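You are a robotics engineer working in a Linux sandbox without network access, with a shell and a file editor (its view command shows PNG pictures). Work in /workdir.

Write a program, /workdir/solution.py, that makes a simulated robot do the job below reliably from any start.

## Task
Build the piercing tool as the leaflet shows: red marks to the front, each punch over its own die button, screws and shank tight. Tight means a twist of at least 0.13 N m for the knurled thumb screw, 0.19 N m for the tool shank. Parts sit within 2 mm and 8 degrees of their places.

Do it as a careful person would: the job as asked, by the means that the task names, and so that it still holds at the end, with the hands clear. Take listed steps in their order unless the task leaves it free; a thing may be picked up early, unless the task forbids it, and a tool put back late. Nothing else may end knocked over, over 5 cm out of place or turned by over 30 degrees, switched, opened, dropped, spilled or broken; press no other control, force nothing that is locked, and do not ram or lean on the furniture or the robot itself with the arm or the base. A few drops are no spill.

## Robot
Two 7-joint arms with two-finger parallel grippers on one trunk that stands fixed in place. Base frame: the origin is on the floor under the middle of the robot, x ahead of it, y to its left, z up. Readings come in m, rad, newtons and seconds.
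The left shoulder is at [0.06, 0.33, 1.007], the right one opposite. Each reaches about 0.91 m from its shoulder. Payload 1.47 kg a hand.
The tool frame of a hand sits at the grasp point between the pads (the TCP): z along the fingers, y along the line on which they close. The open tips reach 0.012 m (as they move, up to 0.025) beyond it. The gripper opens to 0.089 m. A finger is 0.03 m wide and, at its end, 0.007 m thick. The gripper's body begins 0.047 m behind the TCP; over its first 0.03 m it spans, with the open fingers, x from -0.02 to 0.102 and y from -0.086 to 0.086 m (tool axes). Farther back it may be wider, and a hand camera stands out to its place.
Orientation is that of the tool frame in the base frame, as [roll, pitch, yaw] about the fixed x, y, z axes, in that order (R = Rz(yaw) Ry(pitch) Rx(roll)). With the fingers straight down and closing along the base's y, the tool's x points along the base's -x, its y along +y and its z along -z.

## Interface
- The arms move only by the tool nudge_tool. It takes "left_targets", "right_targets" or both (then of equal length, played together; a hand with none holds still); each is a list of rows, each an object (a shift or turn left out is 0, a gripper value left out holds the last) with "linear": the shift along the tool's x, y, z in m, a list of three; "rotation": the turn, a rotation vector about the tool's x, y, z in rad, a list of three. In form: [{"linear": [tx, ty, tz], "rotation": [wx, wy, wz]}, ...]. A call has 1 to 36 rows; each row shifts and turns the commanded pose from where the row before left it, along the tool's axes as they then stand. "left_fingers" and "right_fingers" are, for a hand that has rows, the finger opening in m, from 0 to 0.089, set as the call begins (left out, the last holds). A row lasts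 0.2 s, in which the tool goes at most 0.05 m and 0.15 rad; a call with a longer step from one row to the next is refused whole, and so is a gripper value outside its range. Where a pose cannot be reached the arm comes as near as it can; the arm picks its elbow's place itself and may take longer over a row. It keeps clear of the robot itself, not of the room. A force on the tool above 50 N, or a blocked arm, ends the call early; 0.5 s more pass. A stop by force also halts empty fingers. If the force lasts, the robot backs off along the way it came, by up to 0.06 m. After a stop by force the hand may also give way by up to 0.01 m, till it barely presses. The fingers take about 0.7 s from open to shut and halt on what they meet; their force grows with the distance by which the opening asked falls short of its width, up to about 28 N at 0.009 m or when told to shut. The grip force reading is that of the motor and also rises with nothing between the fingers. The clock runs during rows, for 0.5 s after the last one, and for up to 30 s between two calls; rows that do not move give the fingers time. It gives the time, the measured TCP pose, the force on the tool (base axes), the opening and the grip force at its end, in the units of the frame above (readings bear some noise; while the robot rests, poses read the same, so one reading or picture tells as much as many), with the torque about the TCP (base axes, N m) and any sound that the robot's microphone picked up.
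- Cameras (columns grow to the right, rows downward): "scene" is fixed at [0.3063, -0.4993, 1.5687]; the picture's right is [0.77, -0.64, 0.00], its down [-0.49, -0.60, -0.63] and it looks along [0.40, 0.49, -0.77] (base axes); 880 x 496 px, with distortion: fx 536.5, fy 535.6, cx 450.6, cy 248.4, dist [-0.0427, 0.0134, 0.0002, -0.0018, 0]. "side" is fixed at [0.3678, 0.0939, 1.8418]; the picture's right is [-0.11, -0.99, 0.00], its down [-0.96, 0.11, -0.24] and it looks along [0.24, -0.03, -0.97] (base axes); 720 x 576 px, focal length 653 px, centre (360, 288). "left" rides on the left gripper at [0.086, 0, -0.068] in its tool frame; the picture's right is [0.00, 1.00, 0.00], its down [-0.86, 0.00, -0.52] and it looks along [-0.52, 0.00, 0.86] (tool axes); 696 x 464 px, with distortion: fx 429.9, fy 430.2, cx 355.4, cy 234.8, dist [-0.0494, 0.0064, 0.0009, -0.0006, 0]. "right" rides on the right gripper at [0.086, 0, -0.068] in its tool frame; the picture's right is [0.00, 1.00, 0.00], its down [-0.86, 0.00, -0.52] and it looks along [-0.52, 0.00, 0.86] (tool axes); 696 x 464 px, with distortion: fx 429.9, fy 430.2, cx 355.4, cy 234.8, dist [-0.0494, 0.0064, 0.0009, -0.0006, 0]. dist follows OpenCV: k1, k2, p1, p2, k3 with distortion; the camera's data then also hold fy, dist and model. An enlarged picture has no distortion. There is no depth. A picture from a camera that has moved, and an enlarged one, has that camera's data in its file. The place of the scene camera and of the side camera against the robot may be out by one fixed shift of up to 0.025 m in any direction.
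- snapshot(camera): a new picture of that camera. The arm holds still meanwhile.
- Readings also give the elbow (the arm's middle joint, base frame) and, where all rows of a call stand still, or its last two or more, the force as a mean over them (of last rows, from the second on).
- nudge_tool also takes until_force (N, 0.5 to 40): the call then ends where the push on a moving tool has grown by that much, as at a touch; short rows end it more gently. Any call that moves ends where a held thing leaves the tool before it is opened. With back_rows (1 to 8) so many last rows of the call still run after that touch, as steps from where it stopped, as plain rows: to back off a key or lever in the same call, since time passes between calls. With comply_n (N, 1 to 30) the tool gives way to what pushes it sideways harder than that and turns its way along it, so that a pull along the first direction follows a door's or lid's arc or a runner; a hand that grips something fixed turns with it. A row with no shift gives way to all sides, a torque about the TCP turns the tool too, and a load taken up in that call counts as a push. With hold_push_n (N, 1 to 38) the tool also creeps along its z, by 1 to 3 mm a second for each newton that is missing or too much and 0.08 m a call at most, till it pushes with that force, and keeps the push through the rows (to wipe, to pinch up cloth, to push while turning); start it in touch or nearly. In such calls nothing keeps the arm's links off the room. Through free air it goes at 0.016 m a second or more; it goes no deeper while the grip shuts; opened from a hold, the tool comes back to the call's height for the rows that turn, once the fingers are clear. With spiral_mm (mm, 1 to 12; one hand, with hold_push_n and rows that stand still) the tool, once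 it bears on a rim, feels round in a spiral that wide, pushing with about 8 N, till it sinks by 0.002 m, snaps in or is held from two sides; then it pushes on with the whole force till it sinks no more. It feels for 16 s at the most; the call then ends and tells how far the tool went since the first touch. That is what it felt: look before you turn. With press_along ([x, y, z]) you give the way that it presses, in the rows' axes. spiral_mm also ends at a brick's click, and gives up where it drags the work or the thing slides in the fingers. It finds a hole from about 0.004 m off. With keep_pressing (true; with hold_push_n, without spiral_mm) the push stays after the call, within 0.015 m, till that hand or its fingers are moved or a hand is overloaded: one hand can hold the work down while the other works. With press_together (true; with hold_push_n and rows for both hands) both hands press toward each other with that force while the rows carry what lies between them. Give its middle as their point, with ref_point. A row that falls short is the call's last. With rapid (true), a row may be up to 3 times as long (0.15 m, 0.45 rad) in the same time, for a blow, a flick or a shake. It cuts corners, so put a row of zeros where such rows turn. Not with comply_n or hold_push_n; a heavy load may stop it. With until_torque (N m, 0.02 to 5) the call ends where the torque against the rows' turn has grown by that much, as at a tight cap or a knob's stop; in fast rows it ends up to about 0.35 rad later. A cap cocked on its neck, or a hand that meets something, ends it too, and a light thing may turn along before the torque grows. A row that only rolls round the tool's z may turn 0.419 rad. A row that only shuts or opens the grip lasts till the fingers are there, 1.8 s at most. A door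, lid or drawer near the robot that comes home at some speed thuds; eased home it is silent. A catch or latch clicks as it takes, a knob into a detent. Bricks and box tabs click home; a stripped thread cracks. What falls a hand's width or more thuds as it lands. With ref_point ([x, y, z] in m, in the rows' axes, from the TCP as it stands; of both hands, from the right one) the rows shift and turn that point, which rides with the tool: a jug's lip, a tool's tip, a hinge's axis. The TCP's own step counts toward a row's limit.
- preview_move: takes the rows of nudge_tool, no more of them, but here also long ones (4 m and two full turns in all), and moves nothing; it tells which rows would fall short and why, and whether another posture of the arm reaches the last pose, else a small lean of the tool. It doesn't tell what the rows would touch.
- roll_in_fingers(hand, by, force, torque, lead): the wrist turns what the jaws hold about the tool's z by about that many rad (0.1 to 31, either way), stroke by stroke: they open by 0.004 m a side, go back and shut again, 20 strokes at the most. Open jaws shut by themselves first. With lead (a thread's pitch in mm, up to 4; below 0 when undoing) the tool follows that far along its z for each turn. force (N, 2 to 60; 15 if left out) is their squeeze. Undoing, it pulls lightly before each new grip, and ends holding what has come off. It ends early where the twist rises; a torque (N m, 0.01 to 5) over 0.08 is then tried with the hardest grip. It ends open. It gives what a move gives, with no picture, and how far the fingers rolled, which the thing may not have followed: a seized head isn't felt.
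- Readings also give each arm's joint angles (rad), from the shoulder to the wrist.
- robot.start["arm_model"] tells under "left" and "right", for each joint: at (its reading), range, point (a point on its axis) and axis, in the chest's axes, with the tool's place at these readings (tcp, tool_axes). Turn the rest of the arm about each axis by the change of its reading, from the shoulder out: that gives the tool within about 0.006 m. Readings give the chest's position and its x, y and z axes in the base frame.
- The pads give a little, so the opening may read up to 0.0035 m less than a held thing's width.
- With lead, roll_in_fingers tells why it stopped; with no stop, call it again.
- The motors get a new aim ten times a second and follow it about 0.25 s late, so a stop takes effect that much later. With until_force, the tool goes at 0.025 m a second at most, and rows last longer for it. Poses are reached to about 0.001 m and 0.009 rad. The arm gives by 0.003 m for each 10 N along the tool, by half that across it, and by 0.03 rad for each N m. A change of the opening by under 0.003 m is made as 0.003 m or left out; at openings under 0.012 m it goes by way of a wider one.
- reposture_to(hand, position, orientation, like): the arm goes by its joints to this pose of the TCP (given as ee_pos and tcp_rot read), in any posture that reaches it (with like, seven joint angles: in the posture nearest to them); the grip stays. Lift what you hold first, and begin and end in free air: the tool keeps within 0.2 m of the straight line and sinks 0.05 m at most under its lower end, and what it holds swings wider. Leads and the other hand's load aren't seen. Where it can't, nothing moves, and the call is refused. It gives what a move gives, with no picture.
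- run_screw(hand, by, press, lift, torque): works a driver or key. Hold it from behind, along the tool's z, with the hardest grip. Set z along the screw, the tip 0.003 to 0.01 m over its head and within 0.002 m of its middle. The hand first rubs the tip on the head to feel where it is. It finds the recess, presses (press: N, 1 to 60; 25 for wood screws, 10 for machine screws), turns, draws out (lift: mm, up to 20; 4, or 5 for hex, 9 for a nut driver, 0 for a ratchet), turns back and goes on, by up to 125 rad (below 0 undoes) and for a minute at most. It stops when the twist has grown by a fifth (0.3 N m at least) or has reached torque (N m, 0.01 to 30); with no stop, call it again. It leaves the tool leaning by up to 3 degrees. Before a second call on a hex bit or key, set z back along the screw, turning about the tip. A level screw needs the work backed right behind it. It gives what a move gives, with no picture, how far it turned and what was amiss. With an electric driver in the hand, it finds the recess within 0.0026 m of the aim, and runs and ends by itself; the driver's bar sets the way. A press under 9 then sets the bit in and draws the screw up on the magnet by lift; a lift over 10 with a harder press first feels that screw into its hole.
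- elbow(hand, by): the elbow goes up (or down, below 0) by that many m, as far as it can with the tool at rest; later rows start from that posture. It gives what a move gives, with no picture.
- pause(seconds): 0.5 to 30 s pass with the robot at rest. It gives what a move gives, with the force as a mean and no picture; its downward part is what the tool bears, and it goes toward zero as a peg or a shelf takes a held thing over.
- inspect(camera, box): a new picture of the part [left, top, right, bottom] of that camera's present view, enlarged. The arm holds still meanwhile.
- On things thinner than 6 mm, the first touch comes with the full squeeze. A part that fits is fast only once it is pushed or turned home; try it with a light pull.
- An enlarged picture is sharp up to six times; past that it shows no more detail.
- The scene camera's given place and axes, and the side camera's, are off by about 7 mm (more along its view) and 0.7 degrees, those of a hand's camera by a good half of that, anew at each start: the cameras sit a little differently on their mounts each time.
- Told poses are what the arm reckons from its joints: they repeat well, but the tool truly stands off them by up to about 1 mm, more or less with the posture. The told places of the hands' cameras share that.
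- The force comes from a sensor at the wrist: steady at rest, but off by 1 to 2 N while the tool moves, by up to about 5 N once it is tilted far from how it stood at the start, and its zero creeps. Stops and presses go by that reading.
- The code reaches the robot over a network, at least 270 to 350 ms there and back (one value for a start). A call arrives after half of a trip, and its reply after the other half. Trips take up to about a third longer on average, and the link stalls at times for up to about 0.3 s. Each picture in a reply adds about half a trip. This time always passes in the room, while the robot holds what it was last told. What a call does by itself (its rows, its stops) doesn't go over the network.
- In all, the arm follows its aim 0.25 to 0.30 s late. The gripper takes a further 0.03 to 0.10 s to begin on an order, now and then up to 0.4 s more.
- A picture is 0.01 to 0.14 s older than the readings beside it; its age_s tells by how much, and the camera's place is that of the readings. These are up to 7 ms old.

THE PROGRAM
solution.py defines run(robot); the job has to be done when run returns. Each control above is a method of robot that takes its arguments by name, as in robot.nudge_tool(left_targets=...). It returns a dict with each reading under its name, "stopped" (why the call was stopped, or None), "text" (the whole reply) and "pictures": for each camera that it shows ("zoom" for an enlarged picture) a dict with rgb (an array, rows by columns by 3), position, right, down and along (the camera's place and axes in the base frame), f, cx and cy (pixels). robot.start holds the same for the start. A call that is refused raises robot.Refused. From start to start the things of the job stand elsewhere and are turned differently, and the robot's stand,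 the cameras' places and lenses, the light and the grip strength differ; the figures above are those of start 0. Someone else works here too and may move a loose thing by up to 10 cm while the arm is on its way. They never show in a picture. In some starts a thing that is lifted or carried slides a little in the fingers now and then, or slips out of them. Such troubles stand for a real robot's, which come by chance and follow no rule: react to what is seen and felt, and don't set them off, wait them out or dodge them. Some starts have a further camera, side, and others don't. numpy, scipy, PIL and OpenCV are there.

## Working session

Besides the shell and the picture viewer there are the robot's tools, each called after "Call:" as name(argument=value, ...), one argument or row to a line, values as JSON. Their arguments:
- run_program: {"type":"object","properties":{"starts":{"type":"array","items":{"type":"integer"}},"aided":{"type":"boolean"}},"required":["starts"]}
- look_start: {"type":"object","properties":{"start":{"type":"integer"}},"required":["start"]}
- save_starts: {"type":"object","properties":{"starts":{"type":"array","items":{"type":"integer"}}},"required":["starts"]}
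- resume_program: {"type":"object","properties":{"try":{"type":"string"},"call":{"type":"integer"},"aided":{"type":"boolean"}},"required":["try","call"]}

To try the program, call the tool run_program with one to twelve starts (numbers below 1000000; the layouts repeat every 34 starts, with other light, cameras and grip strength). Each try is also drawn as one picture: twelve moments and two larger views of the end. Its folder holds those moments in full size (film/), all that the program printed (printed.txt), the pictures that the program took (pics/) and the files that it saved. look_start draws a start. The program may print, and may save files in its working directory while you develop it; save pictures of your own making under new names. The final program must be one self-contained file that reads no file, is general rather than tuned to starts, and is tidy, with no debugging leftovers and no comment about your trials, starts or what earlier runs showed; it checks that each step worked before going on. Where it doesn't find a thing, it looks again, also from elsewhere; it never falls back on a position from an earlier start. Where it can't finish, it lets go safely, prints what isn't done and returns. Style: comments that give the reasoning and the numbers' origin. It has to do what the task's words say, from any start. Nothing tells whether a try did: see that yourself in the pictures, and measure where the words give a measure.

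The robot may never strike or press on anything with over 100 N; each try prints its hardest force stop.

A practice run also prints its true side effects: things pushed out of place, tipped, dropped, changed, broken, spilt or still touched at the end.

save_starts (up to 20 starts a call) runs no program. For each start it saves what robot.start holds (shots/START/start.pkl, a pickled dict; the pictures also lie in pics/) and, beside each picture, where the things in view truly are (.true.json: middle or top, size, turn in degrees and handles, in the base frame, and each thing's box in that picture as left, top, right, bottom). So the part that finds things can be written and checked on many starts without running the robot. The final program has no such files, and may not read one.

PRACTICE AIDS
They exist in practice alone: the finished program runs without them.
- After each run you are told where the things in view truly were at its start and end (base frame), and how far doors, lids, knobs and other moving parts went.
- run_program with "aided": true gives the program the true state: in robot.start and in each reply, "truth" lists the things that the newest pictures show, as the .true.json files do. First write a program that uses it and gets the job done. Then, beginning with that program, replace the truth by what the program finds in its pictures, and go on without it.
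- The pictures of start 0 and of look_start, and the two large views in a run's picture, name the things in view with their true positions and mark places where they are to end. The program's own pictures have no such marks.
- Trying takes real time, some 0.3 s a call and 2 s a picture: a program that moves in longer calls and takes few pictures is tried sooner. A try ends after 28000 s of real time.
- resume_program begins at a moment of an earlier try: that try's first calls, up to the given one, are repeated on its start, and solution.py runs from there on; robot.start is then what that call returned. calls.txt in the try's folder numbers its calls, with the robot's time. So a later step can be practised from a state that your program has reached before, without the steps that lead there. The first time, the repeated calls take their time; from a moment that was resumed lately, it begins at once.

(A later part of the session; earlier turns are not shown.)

```bash
cd /workdir && cat src/g_job.py dev/h.py dev/e5.py dev/state.sh dev/build.sh dev/common.py
```

```text
# ---------------------------------------------------------------- the job

def centred(in_hand):
    """A part's pose in the hand once the pads have closed: between them, and upright to their line."""
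    up = in_hand[:3, 2]
    return shifted(turned_about(in_hand, in_hand[:3, 3], np.cross(up, unit(up * [1, 0, 1]))), -EY * in_hand[1, 3])


class Job:
    def __init__(self, robot):
        self.robot, self.scene = robot, Scene()
        self.arms = self.left, self.right = Arm(robot, 'left'), Arm(robot, 'right')
        self.held = self.in_hand = None

    # ---- getting about

    def travel(self, arm, goal, fingers=None):
        """Take a hand, and what it holds, over everything to goal; the other hand gives way first."""
        other = self.right if arm is self.left else self.left
        if not other.parked and goal is not arm.park:
            self.travel(other, other.park)
        points = self.hand_and_load(arm.gap, fingers or arm.gap)
        relief = self.scene.relief(self.held)
        path = arm.route(goal, relief, points)
        if path is None:
            # Sort the arm's posture out where there is room to swing, and set out from there.
            note('no route', arm.joints)
            arm.follow(arm.path_over(arm.park, relief, points, 0))
            arm.straighten(arm.park)
            path = arm.route(goal, relief, points)
            if path is None:
                raise Trouble(f'the {arm.name} hand has no way to get there')
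        arm.follow(path, fingers=fingers)
        arm.parked = goal is arm.park
        if arm.stopped or apart(arm.tool, goal)[0] > 5 * MM:
            raise Trouble(f'the {arm.name} hand did not get where it should ({arm.stopped})')

    def view_from(self, arm, target, distance, swing=0, lean=31):
        """Point an empty hand's camera at target, leaning more if the reach asks for it."""
        relief, points = self.scene.relief(), hand_points(OPEN)
        for lean in range(lean, 80, 3):
            goal = arm.viewpoint(target, distance, swing * DEG, lean * DEG)
            goal = shifted(goal, EZ * max(0, relief.rise(goal, points, 12) + 12 * MM))
            if arm.spare_reach(goal) > 20 * MM:
                break
        self.travel(arm, goal, OPEN)

    # ---- taking stock

    def look_over(self, arm, spots):
        views = []
        for x, y in spots:
            target = np.array([x, y * arm.side, self.scene.table])
            self.view_from(arm, target, 0.38, -arm.bearing(target) / DEG, 38 if x > 0.75 else 31)
            views.append(arm.look())
        return views

    def survey(self):
        scene = self.scene
        for arm in (self.right, self.left):
            arm.straighten(arm.park)
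            arm.parked = True
        views = []
        for arm, spots in ((self.left, [(0.64, 0.38), (0.82, 0.38), (0.84, 0.10), (0.63, 0.10)]),
                           (self.right, [(0.64, 0.24), (0.82, 0.20), (0.72, 0.02)])):
            wide = self.look_over(arm, spots)
            if scene.base.frame is None and not scene.find_base(wide):
                raise Trouble('the base was not found')
            close = []
            for x, y, swing, lean in ((60, 0, 35, 31), (0, 25, 0, 55), (-60, 0, -30, 31), (0, -35, 0, 12)):
                target = carry(scene.base.frame, np.array([x * arm.side, y, 0]) * MM)
                self.view_from(arm, target, 0.27, swing * arm.side, lean)
                close.append(arm.look())
            arm.trim(wide + close)
            scene.base.frame = calibrate(close + wide[-1:], scene.base.frame)
            views += wide
        scene.table = scene.base.frame[2, 3] - BASE_HEIGHT * MM
        scene.find_plates(views, [part for part in scene.parts if part.name not in TRAY_PLACES])
        scene.find_tray(views)
        scene.find_fixtures(views)

    # ---- taking a part

    def rise_over(self, part, tool, gap):
        """How far a hand must rise from that pose to be well clear of the part."""
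        top = carry(part.frame, part.shape.hull)[:, 2].max()
        return max(top - carry(tool, hand_points(gap))[:, 2].min(), 0) + 12 * MM

    def take(self, part, choice):
        arm, scene = choice.arm, self.scene
        grip = part.frame @ choice.grip
        rise = self.rise_over(part, grip, choice.width)
        self.travel(arm, shifted(grip, EZ * rise), choice.width + 2 * ROOM)
        view = arm.look(carry(part.frame, part.shape.hull))
        doubt = (2 * MM, 2 * MM, 0.7 * MM, 0.3 * DEG, 0.3 * DEG, 2 * DEG) if part.name in TRAY_PLACES else (
            (2 * MM,) * 3 + (2 * DEG,) * 3)
        found = fit([view], part.shape, part.frame, SEARCH[3:] + (0.2,), doubt, scene.solids(part))
        note('seen', ds(part.frame, found.frame), round(found.support, 2), view=view, shape=part.shape, frame=found.frame, hidden=scene.solids(part))
        part.frame = found.frame
        grip = part.frame @ choice.grip
        arm.move(shifted(grip, EZ * rise * 0.7))
        arm.move(grip, until_force=8)
        note('down', ds(grip, arm.tool), arm.force, arm.stopped)
        before = arm.tool
        arm.set_fingers(0)
        note('shut', ds(grip, arm.tool), arm.force, arm.gap)
        self.held, self.in_hand = part, centred(inverse(before) @ part.frame)
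        self.as_taken = self.in_hand
        arm.lift(25 * MM, until_force=20)
        note('up', arm.force, arm.gap, arm.stopped)

    # ---- putting it in

    def line_up(self, part, arm, turned):
        """Measure the held part and its guide in one picture; returns its seat."""
        scene = self.scene
        guide = scene.things[part.guide]
        part.frame = arm.tool @ self.in_hand
        seat = scene.seat_of(part)
        view = arm.look(np.vstack([carry(part.frame, part.shape.hull), carry(seat @ at_mm(z=part.entry / MM), part.shape.hull * [1, 1, 0])]), 22 * MM)
        part.frame = arm.tool @ self.as_taken
        doubt = spread_in(self.in_hand, (1 * MM, 0.5 * MM, 1 * MM, 0.3 * DEG, 2 * DEG, 0.5 * DEG))
        found = fit([view], part.shape, part.frame, SEARCH[4:] + (0.2,), doubt, scene.solids(part))
        note('held', ds(part.frame, found.frame), round(found.support, 2), np.sqrt(np.diag(found.spread))[:3] * 1e3, view=view, shape=part.shape, frame=found.frame, hidden=scene.solids(part))
        part.frame, self.in_hand = found.frame, inverse(view.tool) @ found.frame
        found = fit([view], guide.shape, guide.frame, SEARCH[3:] + (0.2,), (1.5 * MM, 1.5 * MM, 0.7 * MM, 1e-4, 1e-4, 0.3 * DEG), scene.solids(guide))
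        note('guide', ds(guide.frame, found.frame), round(found.support, 2), np.sqrt(np.diag(found.spread))[:3] * 1e3, view=view, shape=guide.shape, frame=found.frame, hidden=scene.solids(guide))
        seat = found.frame @ inverse(guide.frame) @ scene.seat_of(part) @ turned
        return seat

    def hand_and_load(self, *gaps):
        points = hand_points(*gaps)
        if self.held:
            points = np.vstack([points] + [s.moved(self.in_hand).surface(8 * MM) for s in self.held.shape.solids])
        return points

    def put(self, part, choice):
        arm, scene = choice.arm, self.scene
        turned = inverse(scene.seat_of(part)) @ choice.goal
        seat, relief = choice.goal, scene.relief(part)

        def tool(height):
            return shifted(seat, EZ * height) @ inverse(self.in_hand)

        def height():
            return (arm.tool @ self.in_hand)[2, 3] - seat[2, 3]
        self.travel(arm, tool(part.entry + 6 * MM))
        for attempt in range(3):
            for look in range(3):
                seat = self.line_up(part, arm, turned)
                ends = carry(self.in_hand, part.leading)
                miss = np.hypot(*(carry(arm.tool, ends) - carry(seat, part.leading))[:, :2].T).max()
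                note('miss %.2f' % (miss * 1e3), ds(seat, arm.tool @ self.in_hand), 'lack', arm.lacks[-1] * np.repeat([1e3, 1 / DEG], 3))
                if look and miss < 0.4 * MM:
                    break
                arm.settle(tool(part.entry + 3 * MM), ends, 0.25 * MM,
                           lambda aside: relief.rise(aside, self.hand_and_load(arm.gap), 2) < 0)
                note('settled', ds(seat, arm.tool @ self.in_hand), arm.force)
            end = choice.drop if choice.drop > 1 * MM else -3 * MM
            heights = [height()]
            while heights[-1] > end:
                slow = heights[-1] > part.entry - 4 * MM or heights[-1] < end + 7 * MM
                heights.append(max(end, heights[-1] - (1 if slow else 3) * MM))
            arm.follow([shifted(arm.aim, EZ * (h - heights[0])) for h in heights[1:] + [end]], until_force=6)
            note('  down to', ds(seat, arm.tool @ self.in_hand), arm.force, arm.torque, arm.stopped and arm.stopped[:20])
            if height() < max(end + 1.3 * MM, (7 if part.twist else 3.5) * MM):
                break
            arm.lift(part.entry + 3 * MM - height())
        else:
            raise Trouble('blocked')
        if part.twist:
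            return
        self.let_go(part, choice)

    def let_go(self, part, choice):
        arm, scene = choice.arm, self.scene
        arm.set_fingers(max(choice.width + 5 * MM, 13 * MM))
        self.held, part.frame, part.seated = None, scene.seat_of(part), True
        arm.lift(self.rise_over(part, arm.tool, choice.width), until_force=8)
        view = arm.look(carry(part.frame, part.shape.hull), 15 * MM)
        found = fit([view], part.shape, part.frame, SEARCH[3:] + (0.2,), (0.7 * MM, 0.7 * MM, 3 * MM, 0.3 * DEG, 0.3 * DEG, 1 * DEG), scene.solids(part))
        note('placed', ds(part.frame, found.frame), round(found.support, 2), view=view, shape=part.shape, frame=found.frame, hidden=scene.solids(part))

    def fit_part(self, part):
        scene = self.scene
        choice = choose_grip(self.arms, part, scene.seat_of(part), scene.relief(part), part.turns, part.entry, part.drop)
        note(part.name, desc(choice, part))
        self.take(part, choice)
        self.put(part, choice)
        return choice


# ---- development harness
import pickle,time,base64,zlib,traceback
np.set_printoptions(precision=2,suppress=True,linewidth=200)
def fs(f): return 'None' if f is None else '%s yaw %.2f tilt %.2f'%(np.round(f[:3,3]*1e3,1),yaw_of(f)/DEG,tilt_of(f)/DEG)
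def ds(a,b):
    d=difference(a,b); return '%s %s'%(np.round(d[:3]*1e3,2),np.round(d[3:]/DEG,2))
def desc(c,part):
    if c is None: return 'none'
    g=c.grip; take=part.frame@g; put=c.goal@g
    return '%.1f %-5s az %4.0f lean %3.0f at %s w %.0f drop %.1f spare %.0f %.0f twist %.0f %.0f turn %.0f'%(c.cost,c.arm.name,np.arctan2(-g[0,1],g[1,1])/DEG,np.arcsin(g[2,0])/DEG,np.round((g@[0,0,tip_reach(c.width),1])[:3]*1e3),c.width*1e3,c.drop*1e3,c.arm.spare_reach(take)*1e3,c.arm.spare_reach(put)*1e3,c.arm.twist(take)/DEG,c.arm.twist(put)/DEG,yaw_of(c.goal)/DEG+90)
class Proxy:
    def __init__(s,robot,n=0): s.r=robot; s.n=n; s.start=robot.start; s.Refused=robot.Refused; s.last=robot.start; s.truth={}
    def __getattr__(s,k):
        f=getattr(s.r,k)
        def call(**kw):
            s.n+=1; r=f(**kw); s.last=r
            h=kw.get('hand') or ('left' if 'left_targets' in kw else 'right' if 'right_targets' in kw else None)
            if h:
                t=' | '.join(l for l in r['text'].split('\n') if not l.startswith(('left_','right_','time','chest','truth')) and 'joints allow' not in l)[:260]
                print(s.n,r['time'],k[:5],h[0],len(kw.get(h+'_targets',[])),{a:b for a,b in kw.items() if not a.endswith('targets') and a not in('position','orientation','like','hand')},np.round(np.array(r[h+'_ee_pos'])*1e3,1),np.array(r[h+'_joint angles']),'F',np.array(r[h+'_wrist_force']),'gap',r[h+'_finger_gap'],t,file=TRACE,flush=True)
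            for t in r.get('truth') or []: s.truth[t['name']]=t
            return r
        return call
DEV={}; TRACE=open('trace.txt','w')
LOG=open('log.txt','w')
def note(*a,view=None,shape=None,frame=None,hidden=()):
    r=DEV['r']; print(r.n,*a,file=LOG,flush=True)
    if view is not None:
        im=view.rgb[...,::-1].astype(np.uint8).copy()
        if shape is not None:
            pts,ac,f,w,_=measure_edges(view,shape,frame,0.3*MM,list(hidden)+view.fingers)
            for p,ww in zip(view.project(pts),w):
                cv2.circle(im,(int(p[0]*16),int(p[1]*16)),16,(0,int(255*min(1,ww*2)),int(255*max(0,1-ww*2))),-1,cv2.LINE_AA,4)
        cv2.putText(im,'%d %s'%(r.n,a[0]),(4,18),0,0.6,(0,255,255),2)
        cv2.imwrite('n%04d_%s.jpg'%(r.n,a[0].split()[0]),im)
def snapshot_state(job):
    st={'things':{n:{k:v for k,v in vars(t).items() if k not in ('shape','grips','name','seat','guide','entry','drop','turns','twist','leading')} for n,t in job.scene.things.items()},
        'scene':{k:v for k,v in vars(job.scene).items() if k not in('things','parts','base')},
        'arms':[{k:v for k,v in vars(a).items() if k not in('robot','wide_view')} for a in job.arms],
        'pics':[{'f':a.wide_view.focal[0],'fy':a.wide_view.focal[1],'cx':a.wide_view.centre[0]+.5,'cy':a.wide_view.centre[1]+.5,'dist':a.wide_view.lens} for a in job.arms],
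        'job':{k:v for k,v in vars(job).items() if k not in('robot','scene','arms','left','right','held')},
        'held':job.held and job.held.name,'n':job.robot.n}
    pickle.dump(st,open('state_%04d.pkl'%job.robot.n,'wb'))
def make_job(robot):
    if 'STATE' not in globals():
        DEV['r']=Proxy(robot); return Job(DEV['r'])
    st=pickle.loads(zlib.decompress(base64.b64decode(STATE))); r=DEV['r']=Proxy(robot,st['n'])
    job=Job.__new__(Job); job.robot=r; job.scene=Scene(); vars(job.scene).update(st['scene']); vars(job).update(st['job'])
    for n,d in st['things'].items(): vars(job.scene.things[n]).update(d)
    job.arms=[]
    for d,p in zip(st['arms'],st['pics']):
        a=Arm.__new__(Arm); vars(a).update(d); a.robot=r; p['rgb']=np.zeros((a.size[1],a.size[0],3)); a.wide_view=View(p,a.tool,a.mount,a.gap); job.arms.append(a)
    job.left,job.right=job.arms; job.held=job.scene.things.get(st['held']); return job
_look=Arm.look
VIEWS=[]
def look(self,*a,**k):
    v=_look(self,*a,**k)
    VIEWS.append(dict(n=self.robot.n,arm=self.name,tool=v.tool,mount=self.mount.copy(),told=self.told_mount,gap=v.gap,focal=v.focal,centre=v.centre,lens=v.lens,
        things={n:t.frame for n,t in DEV['job'].scene.things.items()} if 'job' in DEV else None))
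    return v
Arm.look=look
def guarded(body):
    def run(robot):
        job=DEV['job']=make_job(robot)
        try: body(job)
        except Exception: note(traceback.format_exc()); print(traceback.format_exc()[-600:])
        pickle.dump(VIEWS,open('views.pkl','wb'))
    return run
@guarded
def run(job):
    if job.scene.base.frame is None:
        job.survey()
        for th in job.scene.things.values():
            if th.name not in TRAY_PLACES: note(th.name,fs(th.frame))
        for a in job.arms: note(a.name,ds(a.told_mount,a.mount))
    for part in job.scene.parts[:10]:
        if part.seated: continue
        snapshot_state(job); job.fit_part(part)
    snapshot_state(job)
#!/bin/bash
# usage: state.sh RUN N  -> dev/st.py
cd /workdir; python3 -c "
import sys,zlib,base64
print('STATE=',base64.b64encode(zlib.compress(open('$1/state_%04d.pkl'%$2,'rb').read())))" > dev/st.py
#!/bin/bash
# usage: build.sh [extra files]; concatenates the sources into solution.py
cd /workdir; cat src/[a-z]_*.py "$@" > solution.py; python3 -m py_compile solution.py && rm -rf __pycache__; date
import sys,glob,pickle,json,os,time
src=''.join(open(f).read() for f in sorted(glob.glob('/workdir/src/[a-z]_*.py')))
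exec(compile(src,'solution_src','exec'))
sys.path.insert(0,'/workdir/dev')
from mont import mont
np.set_printoptions(precision=3,suppress=True,linewidth=160)
def campose(p):
    u,_,vt=np.linalg.svd(np.stack([p['right'],p['down'],p['along']],1)); return pose(p['position'],u@vt)
def draw(view,items,scale=1):
    im=view.rgb[...,::-1].astype(np.uint8).copy()
    if scale!=1: im=cv2.resize(im,None,fx=scale,fy=scale,interpolation=cv2.INTER_CUBIC)
    for it in items:
        shape,frame=it[:2]; hid=it[2] if len(it)>2 else ()
        pts,ac,f,w,_=measure_edges(view,shape,frame,0.4*MM,list(hid)+(view.fingers if shape is not PADS else []))
        if len(pts)==0: continue
        for p,ww in zip(view.project(pts),w):
            q=((p+0.5)*scale-0.5)*16
            cv2.circle(im,(int(q[0]),int(q[1])),14,(0,int(255*min(1,ww*2)),int(255*max(0,1-ww*2))),-1,cv2.LINE_AA,4)
    return im
def loadpics(run):
    out=[]
    for f in sorted(glob.glob(run+'/pics/*.png')):
        p=json.load(open(f[:-4]+'.json')); p['rgb']=cv2.imread(f)[...,::-1].copy(); p['file']=os.path.basename(f); out.append(p)
    return out
def asview(d):
    v=View.__new__(View); v.__dict__.update(d); return v
def rectify(v,frame,xr,yr,ppm=4,grid=10,gamma=1):
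    xs=np.arange(xr[0],xr[1],1/ppm); ys=np.arange(yr[1],yr[0],-1/ppm)
    X,Y=np.meshgrid(xs,ys); P=carry(frame,np.stack([X,Y,0*X],-1)*MM)
    im=(255*(sample(v.rgb,v.project(P))/255)**gamma)[...,::-1].astype(np.uint8).copy(); o=im.copy()
    for x in range(int(np.ceil(xr[0]/grid))*grid,int(xr[1]),grid):
        u=int((x-xr[0])*ppm); cv2.line(o,(u,0),(u,9999),(0,255,255) if x else (0,0,255),1)
    for y in range(int(np.ceil(yr[0]/grid))*grid,int(yr[1]),grid):
        u=int((yr[1]-y)*ppm); cv2.line(o,(0,u),(9999,u),(0,255,255) if y else (0,0,255),1)
    im=cv2.addWeighted(im,0.78,o,0.22,0)
    for x in range(int(np.ceil(xr[0]/grid/2))*grid*2,int(xr[1]),2*grid): cv2.putText(im,str(x),(int((x-xr[0])*ppm),12),0,0.4,(0,0,255),1)
    for y in range(int(np.ceil(yr[0]/grid/2))*grid*2,int(yr[1]),2*grid): cv2.putText(im,str(y),(0,int((yr[1]-y)*ppm)),0,0.4,(0,0,255),1)
    return im
def loadlog(run):
    log,truth=pickle.load(open(run+'/log.pkl','rb')); out=[]; mounts={}
    for name,tag,d in log:
        v=asview(d); v.rgb=v.rgb.astype(np.float32); v.tone=np.log(cv2.GaussianBlur(v.rgb,(0,0),0.8)+25); v.fingers=[q.moved(v.tool) for q in finger_solids(v.gap)]
        v.told=v.mount.copy(); v.mount=mounts.setdefault(name,v.mount.copy()); v.arm=name; v.tag=tag; out.append(v)
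    return out,truth
def fs(f): return '%s yaw %.2f tilt %.2f'%(np.round(f[:3,3]*1e3,1),yaw_of(f)/DEG,tilt_of(f)/DEG)
def ds(a,b):
    d=inverse(a)@b; return '%s %s'%(np.round(d[:3,3]*1e3,2),np.round(turn_vector(d[:3,:3])/DEG,2))
def load_job(run,n):
    g=dict(globals()); import io,builtins,base64,zlib
    h=open('/workdir/dev/h.py').read().replace("open('trace.txt','w')","sys.stdout").replace("open('log.txt','w')","sys.stdout")
    exec(compile(h,'h','exec'),globals())
    globals()['STATE']=base64.b64encode(zlib.compress(open(f'{run}/state_{n:04d}.pkl','rb').read()))
    class R: start={}; Refused=Exception
    return make_job(R())
```

```bash
cd /workdir && ls v runs/019_start2 | head -100; cat runs/019_start2/log.txt | cut -c1-220 | tail -60
```

```text
runs/019_start2:
calls.txt
film
film.png
log.txt
n0035_seen.jpg
n0041_guide.jpg
n0041_held.jpg
n0046_guide.jpg
n0046_held.jpg
n0048_guide.jpg
n0048_held.jpg
n0055_placed.jpg
n0058_seen.jpg
n0064_guide.jpg
n0064_held.jpg
n0069_guide.jpg
n0069_held.jpg
n0073_placed.jpg
n0075_seen.jpg
n0081_guide.jpg
n0081_held.jpg
n0087_guide.jpg
n0087_held.jpg
n0092_guide.jpg
n0092_held.jpg
n0096_placed.jpg
n0098_seen.jpg
n0104_guide.jpg
n0104_held.jpg
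n0107_guide.jpg
n0107_held.jpg
n0114_guide.jpg
n0114_held.jpg
n0122_placed.jpg
pics
printed.txt
solution.py
state_0033.pkl
state_0055.pkl
state_0073.pkl
state_0096.pkl
state_0122.pkl
trace.txt
views.pkl

v:
a.png
b.png
c.png
t.png
top0.png
top1.png
top2.png
69 guide [-0.13  0.52 -0.  ] [ 0.   -0.    0.12] 0.93 [0.16 0.19 0.46]
69 miss 0.12 [-0.12 -0.04 15.46] [-0.41  0.06 -0.05]
70   down to [ 0.15 -0.62 -0.88] [-0.38  0.06 -0.07] [-1.7 -1.   2.5] [ 0.01 -0.18  0.2 ] None
73 placed [-0.13  0.61  0.95] [-0.02 -0.02  0.  ] 0.61
73 packing plate 3.3 left  az -180 lean  20 at [22.  0.  6.] w 56 drop 1.1 spare 188 34 twist 81 71 turn -0
75 seen [-1.13 -0.03  0.59] [ 1.36  0.57 -0.02] 0.76
77 down [ 0.03  0.08 -0.19] [ 0.21 -0.11  0.02] [-0.4 -1.   0. ] None
78 shut [ 0.12 -0.02 -0.37] [ 0.21 -0.11  0.02] [-0.3 -1.2  0. ] 0.0562
79 up [-0.8 -0.7 -3.6] 0.0562 None
81 held [ 0.12 -0.06 -0.15] [-0.07 -0.65  0.2 ] 0.73 [0.12 0.08 0.2 ]
81 guide [-0.52  0.32  0.03] [-0.   -0.    0.07] 0.93 [0.13 0.16 0.24]
81 miss 0.91 [-0.58 -0.52 40.8 ] [-0.14 -0.67  0.22]
86 settled [-0.24  0.06 38.42] [-0.03 -0.08 -0.06] [-0.8 -0.7 -2.5]
87 held [ 0.13 -0.06 -0.13] [-0.07 -0.67  0.19] 0.73 [0.12 0.08 0.2 ]
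87 guide [-0.34  0.17 -0.21] [-0.    0.    0.06] 0.94 [0.12 0.16 0.23]
87 miss 0.61 [-0.49  0.29 38.06] [-0.08 -0.14 -0.09]
91 settled [ 0.35  0.04 38.15] [-0.15 -0.2   0.02] [-0.5 -0.9 -3.1]
92 held [ 0.12 -0.06 -0.13] [-0.06 -0.73  0.2 ] 0.71 [0.12 0.08 0.2 ]
92 guide [-0.43  0.36 -0.21] [-0.    0.    0.07] 0.94 [0.12 0.16 0.23]
92 miss 0.31 [-0.15  0.22 38.23] [-0.08 -0.37 -0.06]
93   down to [0.53 0.25 1.95] [-0.15 -0.26  0.02] [-0.7 -0.9 -2.3] [ 0.1  -0.09  0.03] None
96 placed [-0.2   0.73 -0.55] [ 0.02 -0.04  0.22] 0.77
96 die plate 1.7 left  az -180 lean  15 at [0. 0. 5.] w 56 drop 1.3 spare 113 34 twist 83 71 turn -0
98 seen [-0.59 -0.37  1.22] [-0.09  0.35 -0.21] 0.84
100 down [ 0.76  0.97 -0.04] [ 0.08 -0.07  0.32] [-0.6 -0.7  0. ] None
101 shut [-0.33  0.34 -0.12] [ 0.11 -0.07  0.21] [-2.3 -0.4  1.9] 0.0562
102 up [ 0.  -0.2 -5.5] 0.0562 None
104 held [ 0.96 -0.08 -0.29] [-0.01 -0.03 -0.17] 0.75 [0.1  0.07 0.15]
104 guide [-0.48  0.61 -0.02] [ 0.   -0.    0.01] 0.96 [0.51 0.11 0.2 ]
104 miss 1.81 [ 1.78 -0.07 34.98] [-0.16 -0.34 -0.36]
106 settled [-0.03  0.01 32.44] [-0.21 -0.16  0.2 ] [-0.4 -0.6 -5.3]
107 held [ 1.03 -0.05 -0.19] [-0.    0.01 -0.22] 0.77 [0.09 0.07 0.14]
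107 guide [-0.2   0.72  0.06] [ 0.   -0.    0.03] 0.96 [1.24 0.11 0.2 ]
107 miss 0.91 [-0.47  0.73 32.67] [-0.14 -0.24  0.07]
113 settled [ 0.08  0.28 31.94] [-0.03  0.05 -0.11] [-0.7 -0.5 -5.5]
114 held [ 1.05 -0.06 -0.19] [-0.    0.03 -0.21] 0.78 [0.09 0.07 0.14]
114 guide [-0.25  0.66  0.06] [ 0.   -0.    0.02] 0.96 [1.1  0.11 0.19]
114 miss 0.94 [-0.28  0.82 32.1 ] [ 0.03 -0.08 -0.09]
118 settled [-0.06 -0.16 31.74] [-0.03  0.07 -0.09] [-0.2 -0.5 -5.7]
119   down to [-0.87 -0.16  3.32] [-0.03  0.3  -0.09] [-0.3 -1.2 -3.9] [ 0.18 -0.09  0.02] stopped in row 20 (l
122 placed [-1.16  0.99 -0.04] [ 0.02 -0.13  0.02] 0.8
122 round die button 4.6 right az  -50 lean  50 at [-5.  5. 17.] w 17 drop 8.7 spare 292 122 twist -22 -19 turn -0
123 no route [-0.16 -0.6   0.    2.45  0.05  1.04 -0.18]
125 Traceback (most recent call last):
  File "solution.py", line 1420, in run
    try: body(job)
         ~~~~^^^^^
  File "solution.py", line 1433, in run
    snapshot_state(job); job.fit_part(part)
                         ~~~~~~~~~~~~^^^^^^
  File "solution.py", line 1350, in fit_part
    self.take(part, choice)
    ~~~~~~~~~^^^^^^^^^^^^^^
  File "solution.py", line 1255, in take
    self.travel(arm, shifted(grip, EZ * rise), choice.width + 2 * ROOM)
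    ~~~~~~~~~~~^^^^^^^^^^^^^^^^^^^^^^^^^^^^^^^^^^^^^^^^^^^^^^^^^^^^^^^^
  File "solution.py", line 1193, in travel
    raise Trouble(f'the {arm.name} hand has no way to get there')
<run_path>.Trouble: the right hand has no way to get there
```

View /workdir/start0/pics/000_side.png

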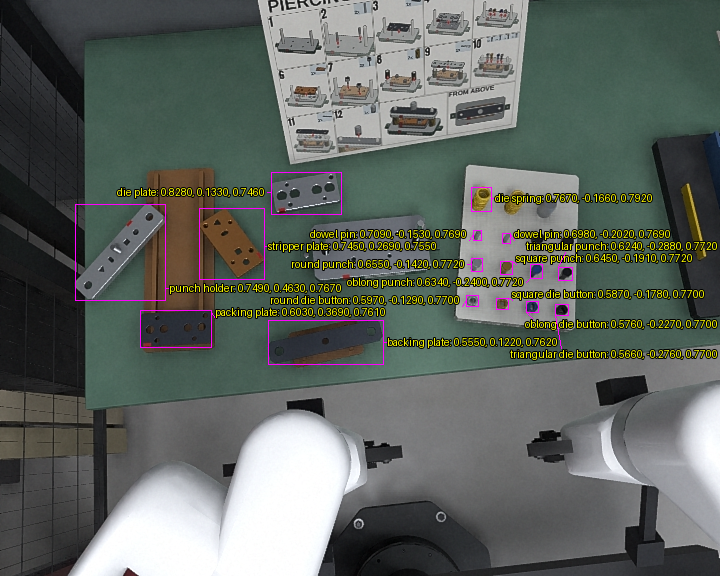

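```bash
cd /workdir && python3 - <<'E'
import json,glob
f=sorted(glob.glob('shots/2/pics/*side*.true.json')+glob.glob('shots/2/pics/*scene*.true.json'))[0]
for t in json.load(open(f)) if isinstance(json.load(open(f)),list) else json.load(open(f)).get('things',[]):
    print({k:v for k,v in t.items() if k!='box'})
E
cat dev/e7.py | head -40; cat dev/m16.py
```

```text
{'name': 'packing plate', 'centre': [0.606, 0.336, 0.761], 'size': [0.116, 0.056, 0.006], 'yaw': -74.0, 'tilt': 0, 'foot_top_z': [0.758, 0.764]}
{'name': 'die plate', 'centre': [0.688, 0.36, 0.764], 'size': [0.116, 0.056, 0.013], 'yaw': -74.0, 'tilt': 0, 'foot_top_z': [0.758, 0.771]}
{'name': 'stripper plate', 'centre': [0.771, 0.385, 0.764], 'size': [0.116, 0.056, 0.012], 'yaw': -74.0, 'tilt': 0, 'foot_top_z': [0.758, 0.77]}
{'name': 'punch holder', 'centre': [0.861, 0.447, 0.775], 'size': [0.19, 0.046, 0.034], 'yaw': 118.0, 'tilt': 0, 'foot_top_z': [0.758, 0.792]}
{'name': 'backing plate', 'centre': [0.568, 0.138, 0.762], 'size': [0.19, 0.036, 0.008], 'yaw': -83.0, 'tilt': 0, 'foot_top_z': [0.758, 0.766]}
{'name': 'round die button', 'centre': [0.614, -0.127, 0.77], 'size': [0.018, 0.016, 0.013], 'yaw': -102.0, 'tilt': 0, 'foot_top_z': [0.764, 0.777]}
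{'name': 'round punch', 'centre': [0.671, -0.139, 0.772], 'size': [0.016, 0.016, 0.052], 'yaw': -102.0, 'tilt': 0, 'foot_top_z': [0.746, 0.798]}
{'name': 'square die button', 'centre': [0.603, -0.176, 0.77], 'size': [0.018, 0.016, 0.013], 'yaw': -102.0, 'tilt': 0, 'foot_top_z': [0.764, 0.777]}
{'name': 'square punch', 'centre': [0.661, -0.188, 0.772], 'size': [0.016, 0.016, 0.052], 'yaw': -102.0, 'tilt': 0, 'foot_top_z': [0.746, 0.798]}
{'name': 'oblong die button', 'centre': [0.593, -0.225, 0.77], 'size': [0.018, 0.016, 0.013], 'yaw': -102.0, 'tilt': 0, 'foot_top_z': [0.764, 0.777]}
{'name': 'oblong punch', 'centre': [0.651, -0.237, 0.772], 'size': [0.016, 0.016, 0.052], 'yaw': -102.0, 'tilt': 0, 'foot_top_z': [0.746, 0.798]}
{'name': 'triangular die button', 'centre': [0.583, -0.274, 0.77], 'size': [0.018, 0.016, 0.013], 'yaw': -102.0, 'tilt': 0, 'foot_top_z': [0.764, 0.777]}
{'name': 'triangular punch', 'centre': [0.641, -0.286, 0.772], 'size': [0.016, 0.016, 0.052], 'yaw': -102.0, 'tilt': 0, 'foot_top_z': [0.746, 0.798]}
{'name': 'dowel pin', 'centre': [0.725, -0.15, 0.769], 'size': [0.008, 0.008, 0.047], 'yaw': -102.0, 'tilt': 0, 'foot_top_z': [0.746, 0.793]}
{'name': 'die spring', 'centre': [0.784, -0.163, 0.792], 'size': [0.026, 0.026, 0.056], 'yaw': -102.0, 'tilt': 0, 'foot_top_z': [0.764, 0.82]}
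{'name': 'dowel pin', 'centre': [0.715, -0.199, 0.769], 'size': [0.008, 0.008, 0.047], 'yaw': -102.0, 'tilt': 0, 'foot_top_z': [0.746, 0.793]}
@guarded
def run(job):
    sc=job.scene; R,L=job.right,job.left; out=[]
    for name in ('left dowel pin','left thumb screw','round punch','square punch','oblong punch','triangular punch','tool shank','left die spring','square die button'):
        part=sc.things[name]; home=part.frame
        c=choose_grip([R],part,home,sc.relief(part),1,0.03,0.0); note(name,desc(c,part))
        L.parked=True; job.take(part,c); home=part.frame; R.lift(0.08); back=R.aim
        lean=np.arcsin(c.grip[2,0])
        for k,extra in enumerate((90,150) if name in('left thumb screw','tool shank','triangular punch','square die button') else (90,)):
            show=pose([0.56,-0.03,0.93],leaning(60*DEG,lean+extra*DEG*(1 if extra==90 else 0)+(90*DEG if extra!=90 else 0)))
            R.move(show); part.frame=R.tool@job.in_hand
            mid=carry(part.frame,part.shape.middle)
            L.move(L.viewpoint(mid,0.22,0. if k==0 else -70*DEG,31*DEG if k==0 else 75*DEG))
            L.follow([L.aim]); v=L.look(carry(part.frame,part.shape.hull),8*MM)
            note('side '+name,view=v,shape=part.shape,frame=part.frame); out.append((name,k,part.frame,{a:(b.astype(np.uint8) if a=='rgb' else b) for a,b in vars(v).items() if a not in('tone','fingers')}))
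        L.move(L.viewpoint(mid,0.30,0.,31*DEG))
        R.move(back); g=home@inverse(job.in_hand); R.settle(shifted(g,EZ*0.021),np.zeros((1,3)),0.3*MM,lambda a:True); R.move(shifted(R.aim,-EZ*0.02),pace=0.1,until_force=6)
        note('back',ds(g,R.tool)); R.set_fingers(c.width+0.008); job.held=None; part.frame=home; R.lift(0.05)
        pickle.dump(out,open('sides.pkl','wb'))
exec(open('/workdir/dev/common.py').read())
S=pickle.load(open('runs/020_start2/sides.pkl','rb')); lo=[]; hi=[]
for name,k,fr,d in S:
    v=asview(d); v.rgb=v.rgb.astype(np.float32)
    if k==0 and 'spring' not in name:
        eye=v.camera[:3,3]; z=fr[:3,2]; n=unit(np.cross(z,np.cross(eye-carry(fr,[0,0,.02]),z))); x=np.cross(z,n)
        f=pose(fr[:3,3],np.stack([x,z,n],1)); w=(-13,2) if 'shank' in name or 'button' in name else (-9,6)
        top={'dowel':47,'screw':52,'punch':52,'shank':42,'button':13}; t=[b for a,b in top.items() if a in name][0]
        print(name,np.round(carry(inverse(fr),eye)*1e3))
        lo.append(rectify(v,f,w,(-2,8),ppm=14,grid=2,gamma=0.7)); hi.append(rectify(v,f,(w[0]-3,w[1]-3),(t-10,t+4),ppm=14,grid=2,gamma=0.6))
cv2.imwrite('v/t.png',np.vstack([np.hstack(hi),np.hstack(lo)]))
```

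```bash
cd /workdir && python3 - <<'E'
import json,glob,numpy as np
np.set_printoptions(precision=1,suppress=True,linewidth=200)
for s in range(17):
    T={}
    for f in glob.glob(f'shots/{s}/pics/*.true.json'):
        d=json.load(open(f)); d=d if isinstance(d,list) else d['things']
        for t in d: T.setdefault(t['name'],{})[tuple(t['centre'])]=t
    P=[np.array(list(T[k+' punch'])[0]) for k in('round','square','oblong','triangular')]
    x=P[3]-P[0]; x/=np.linalg.norm(x); y=np.cross([0,0,1],x); o=np.mean(P,0)
    def loc(c): return np.array([(c-o)@x,(c-o)@y])*1e3
    print(s,[ (loc(np.array(c))).round(1).tolist() for k in('round die button','square die button','oblong die button','triangular die button','dowel pin','die spring') for c in T[k]], [list(T[k+' die button'].values())[0]['yaw']-list(T[k+' punch'].values())[0]['yaw'] for k in('round','square','oblong','triangular')])
E
```

```text
0 [[-75.5, -59.5], [-25.5, -59.1], [24.7, -59.7], [74.7, -59.3], [-75.3, 55.1], [-25.1, 54.5], [-74.7, 114.5]] [0.0, 0.0, 0.0, 0.0]
1 [[-74.9, -58.9], [-24.7, -59.2], [25.4, -59.6], [74.5, -59.0], [-75.3, 55.4], [-25.1, 55.1], [-74.6, 114.6]] [0.0, 0.0, 0.0, 0.0]
2 [[-75.4, -58.2], [-25.2, -59.2], [24.8, -59.2], [74.9, -59.2], [-75.0, 55.1], [-25.0, 55.1], [-74.1, 115.5]] [0.0, 0.0, 0.0, 0.0]
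3 [[-75.4, -59.1], [-25.1, -58.8], [25.2, -59.4], [74.5, -59.1], [-74.5, 54.6], [-25.3, 54.9], [-74.9, 114.9]] [0.0, 0.0, 0.0, 0.0]
4 [[-74.9, -59.7], [-24.7, -58.6], [24.8, -58.8], [75.2, -58.7], [-75.3, 54.6], [-24.8, 54.7], [-75.8, 115.2]] [0.0, 0.0, 0.0, 0.0]
5 [[-75.1, -59.0], [-25.0, -58.7], [25.1, -58.4], [74.7, -59.5], [-74.7, 55.0], [-24.7, 55.3], [-74.6, 115.4]] [0.0, 0.0, 0.0, 0.0]
6 [[-75.1, -59.2], [-25.3, -58.8], [25.4, -58.7], [74.8, -59.2], [-75.3, 55.2], [-24.7, 55.2], [-74.8, 115.3]] [0.0, 0.0, 0.0, 0.0]
7 [[-75.0, -59.1], [-25.3, -58.8], [25.5, -59.3], [75.1, -59.1], [-74.9, 54.5], [-25.2, 54.8], [-75.8, 114.2]] [0.0, 0.0, 0.0, 0.0]
8 [[-75.5, -59.3], [-25.2, -58.6], [25.1, -59.0], [75.3, -59.4], [-75.3, 55.4], [-25.0, 55.0], [-74.9, 114.7]] [0.0, 0.0, 0.0, 0.0]
9 [[-75.5, -59.2], [-25.4, -59.2], [24.8, -59.2], [75.0, -59.2], [-74.6, 55.2], [-24.5, 55.2], [-74.4, 115.4]] [0.0, 0.0, 0.0, 0.0]
10 [[-75.2, -59.0], [-25.2, -59.0], [24.8, -59.0], [74.8, -59.0], [-74.9, 55.0], [-24.9, 55.0], [-74.7, 115.0]] [0.0, 0.0, 0.0, 0.0]
11 [[-75.1, -59.0], [-24.9, -58.3], [25.3, -58.6], [74.6, -59.0], [-74.8, 55.5], [-24.5, 55.2], [-74.4, 115.8]] [0.0, 0.0, 0.0, 0.0]
12 [[-75.5, -58.6], [-24.9, -58.6], [24.7, -59.1], [75.3, -59.1], [-74.5, 55.0], [-24.9, 54.6], [-74.6, 115.5]] [0.0, 0.0, 0.0, 0.0]
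13 [[-74.8, -59.3], [-25.6, -58.9], [24.6, -59.5], [74.8, -59.2], [-75.2, 55.2], [-25.0, 54.6], [-74.6, 115.4]] [0.0, 0.0, 0.0, 0.0]
14 [[-75.3, -59.2], [-24.6, -59.6], [25.5, -58.7], [75.3, -58.7], [-75.0, 54.2], [-24.8, 55.2], [-74.9, 114.8]] [0.0, 0.0, 0.0, 0.0]
15 [[-74.9, -59.4], [-24.6, -59.4], [24.7, -58.5], [75.0, -58.4], [-75.6, 54.3], [-25.3, 55.4], [-75.8, 114.7]] [0.0, 0.0, 0.0, 0.0]
16 [[-75.0, -59.2], [-25.0, -58.6], [24.4, -59.2], [74.7, -59.5], [-75.3, 54.6], [-25.3, 55.3], [-75.0, 115.4]] [0.0, 0.0, 0.0, 0.0]
```

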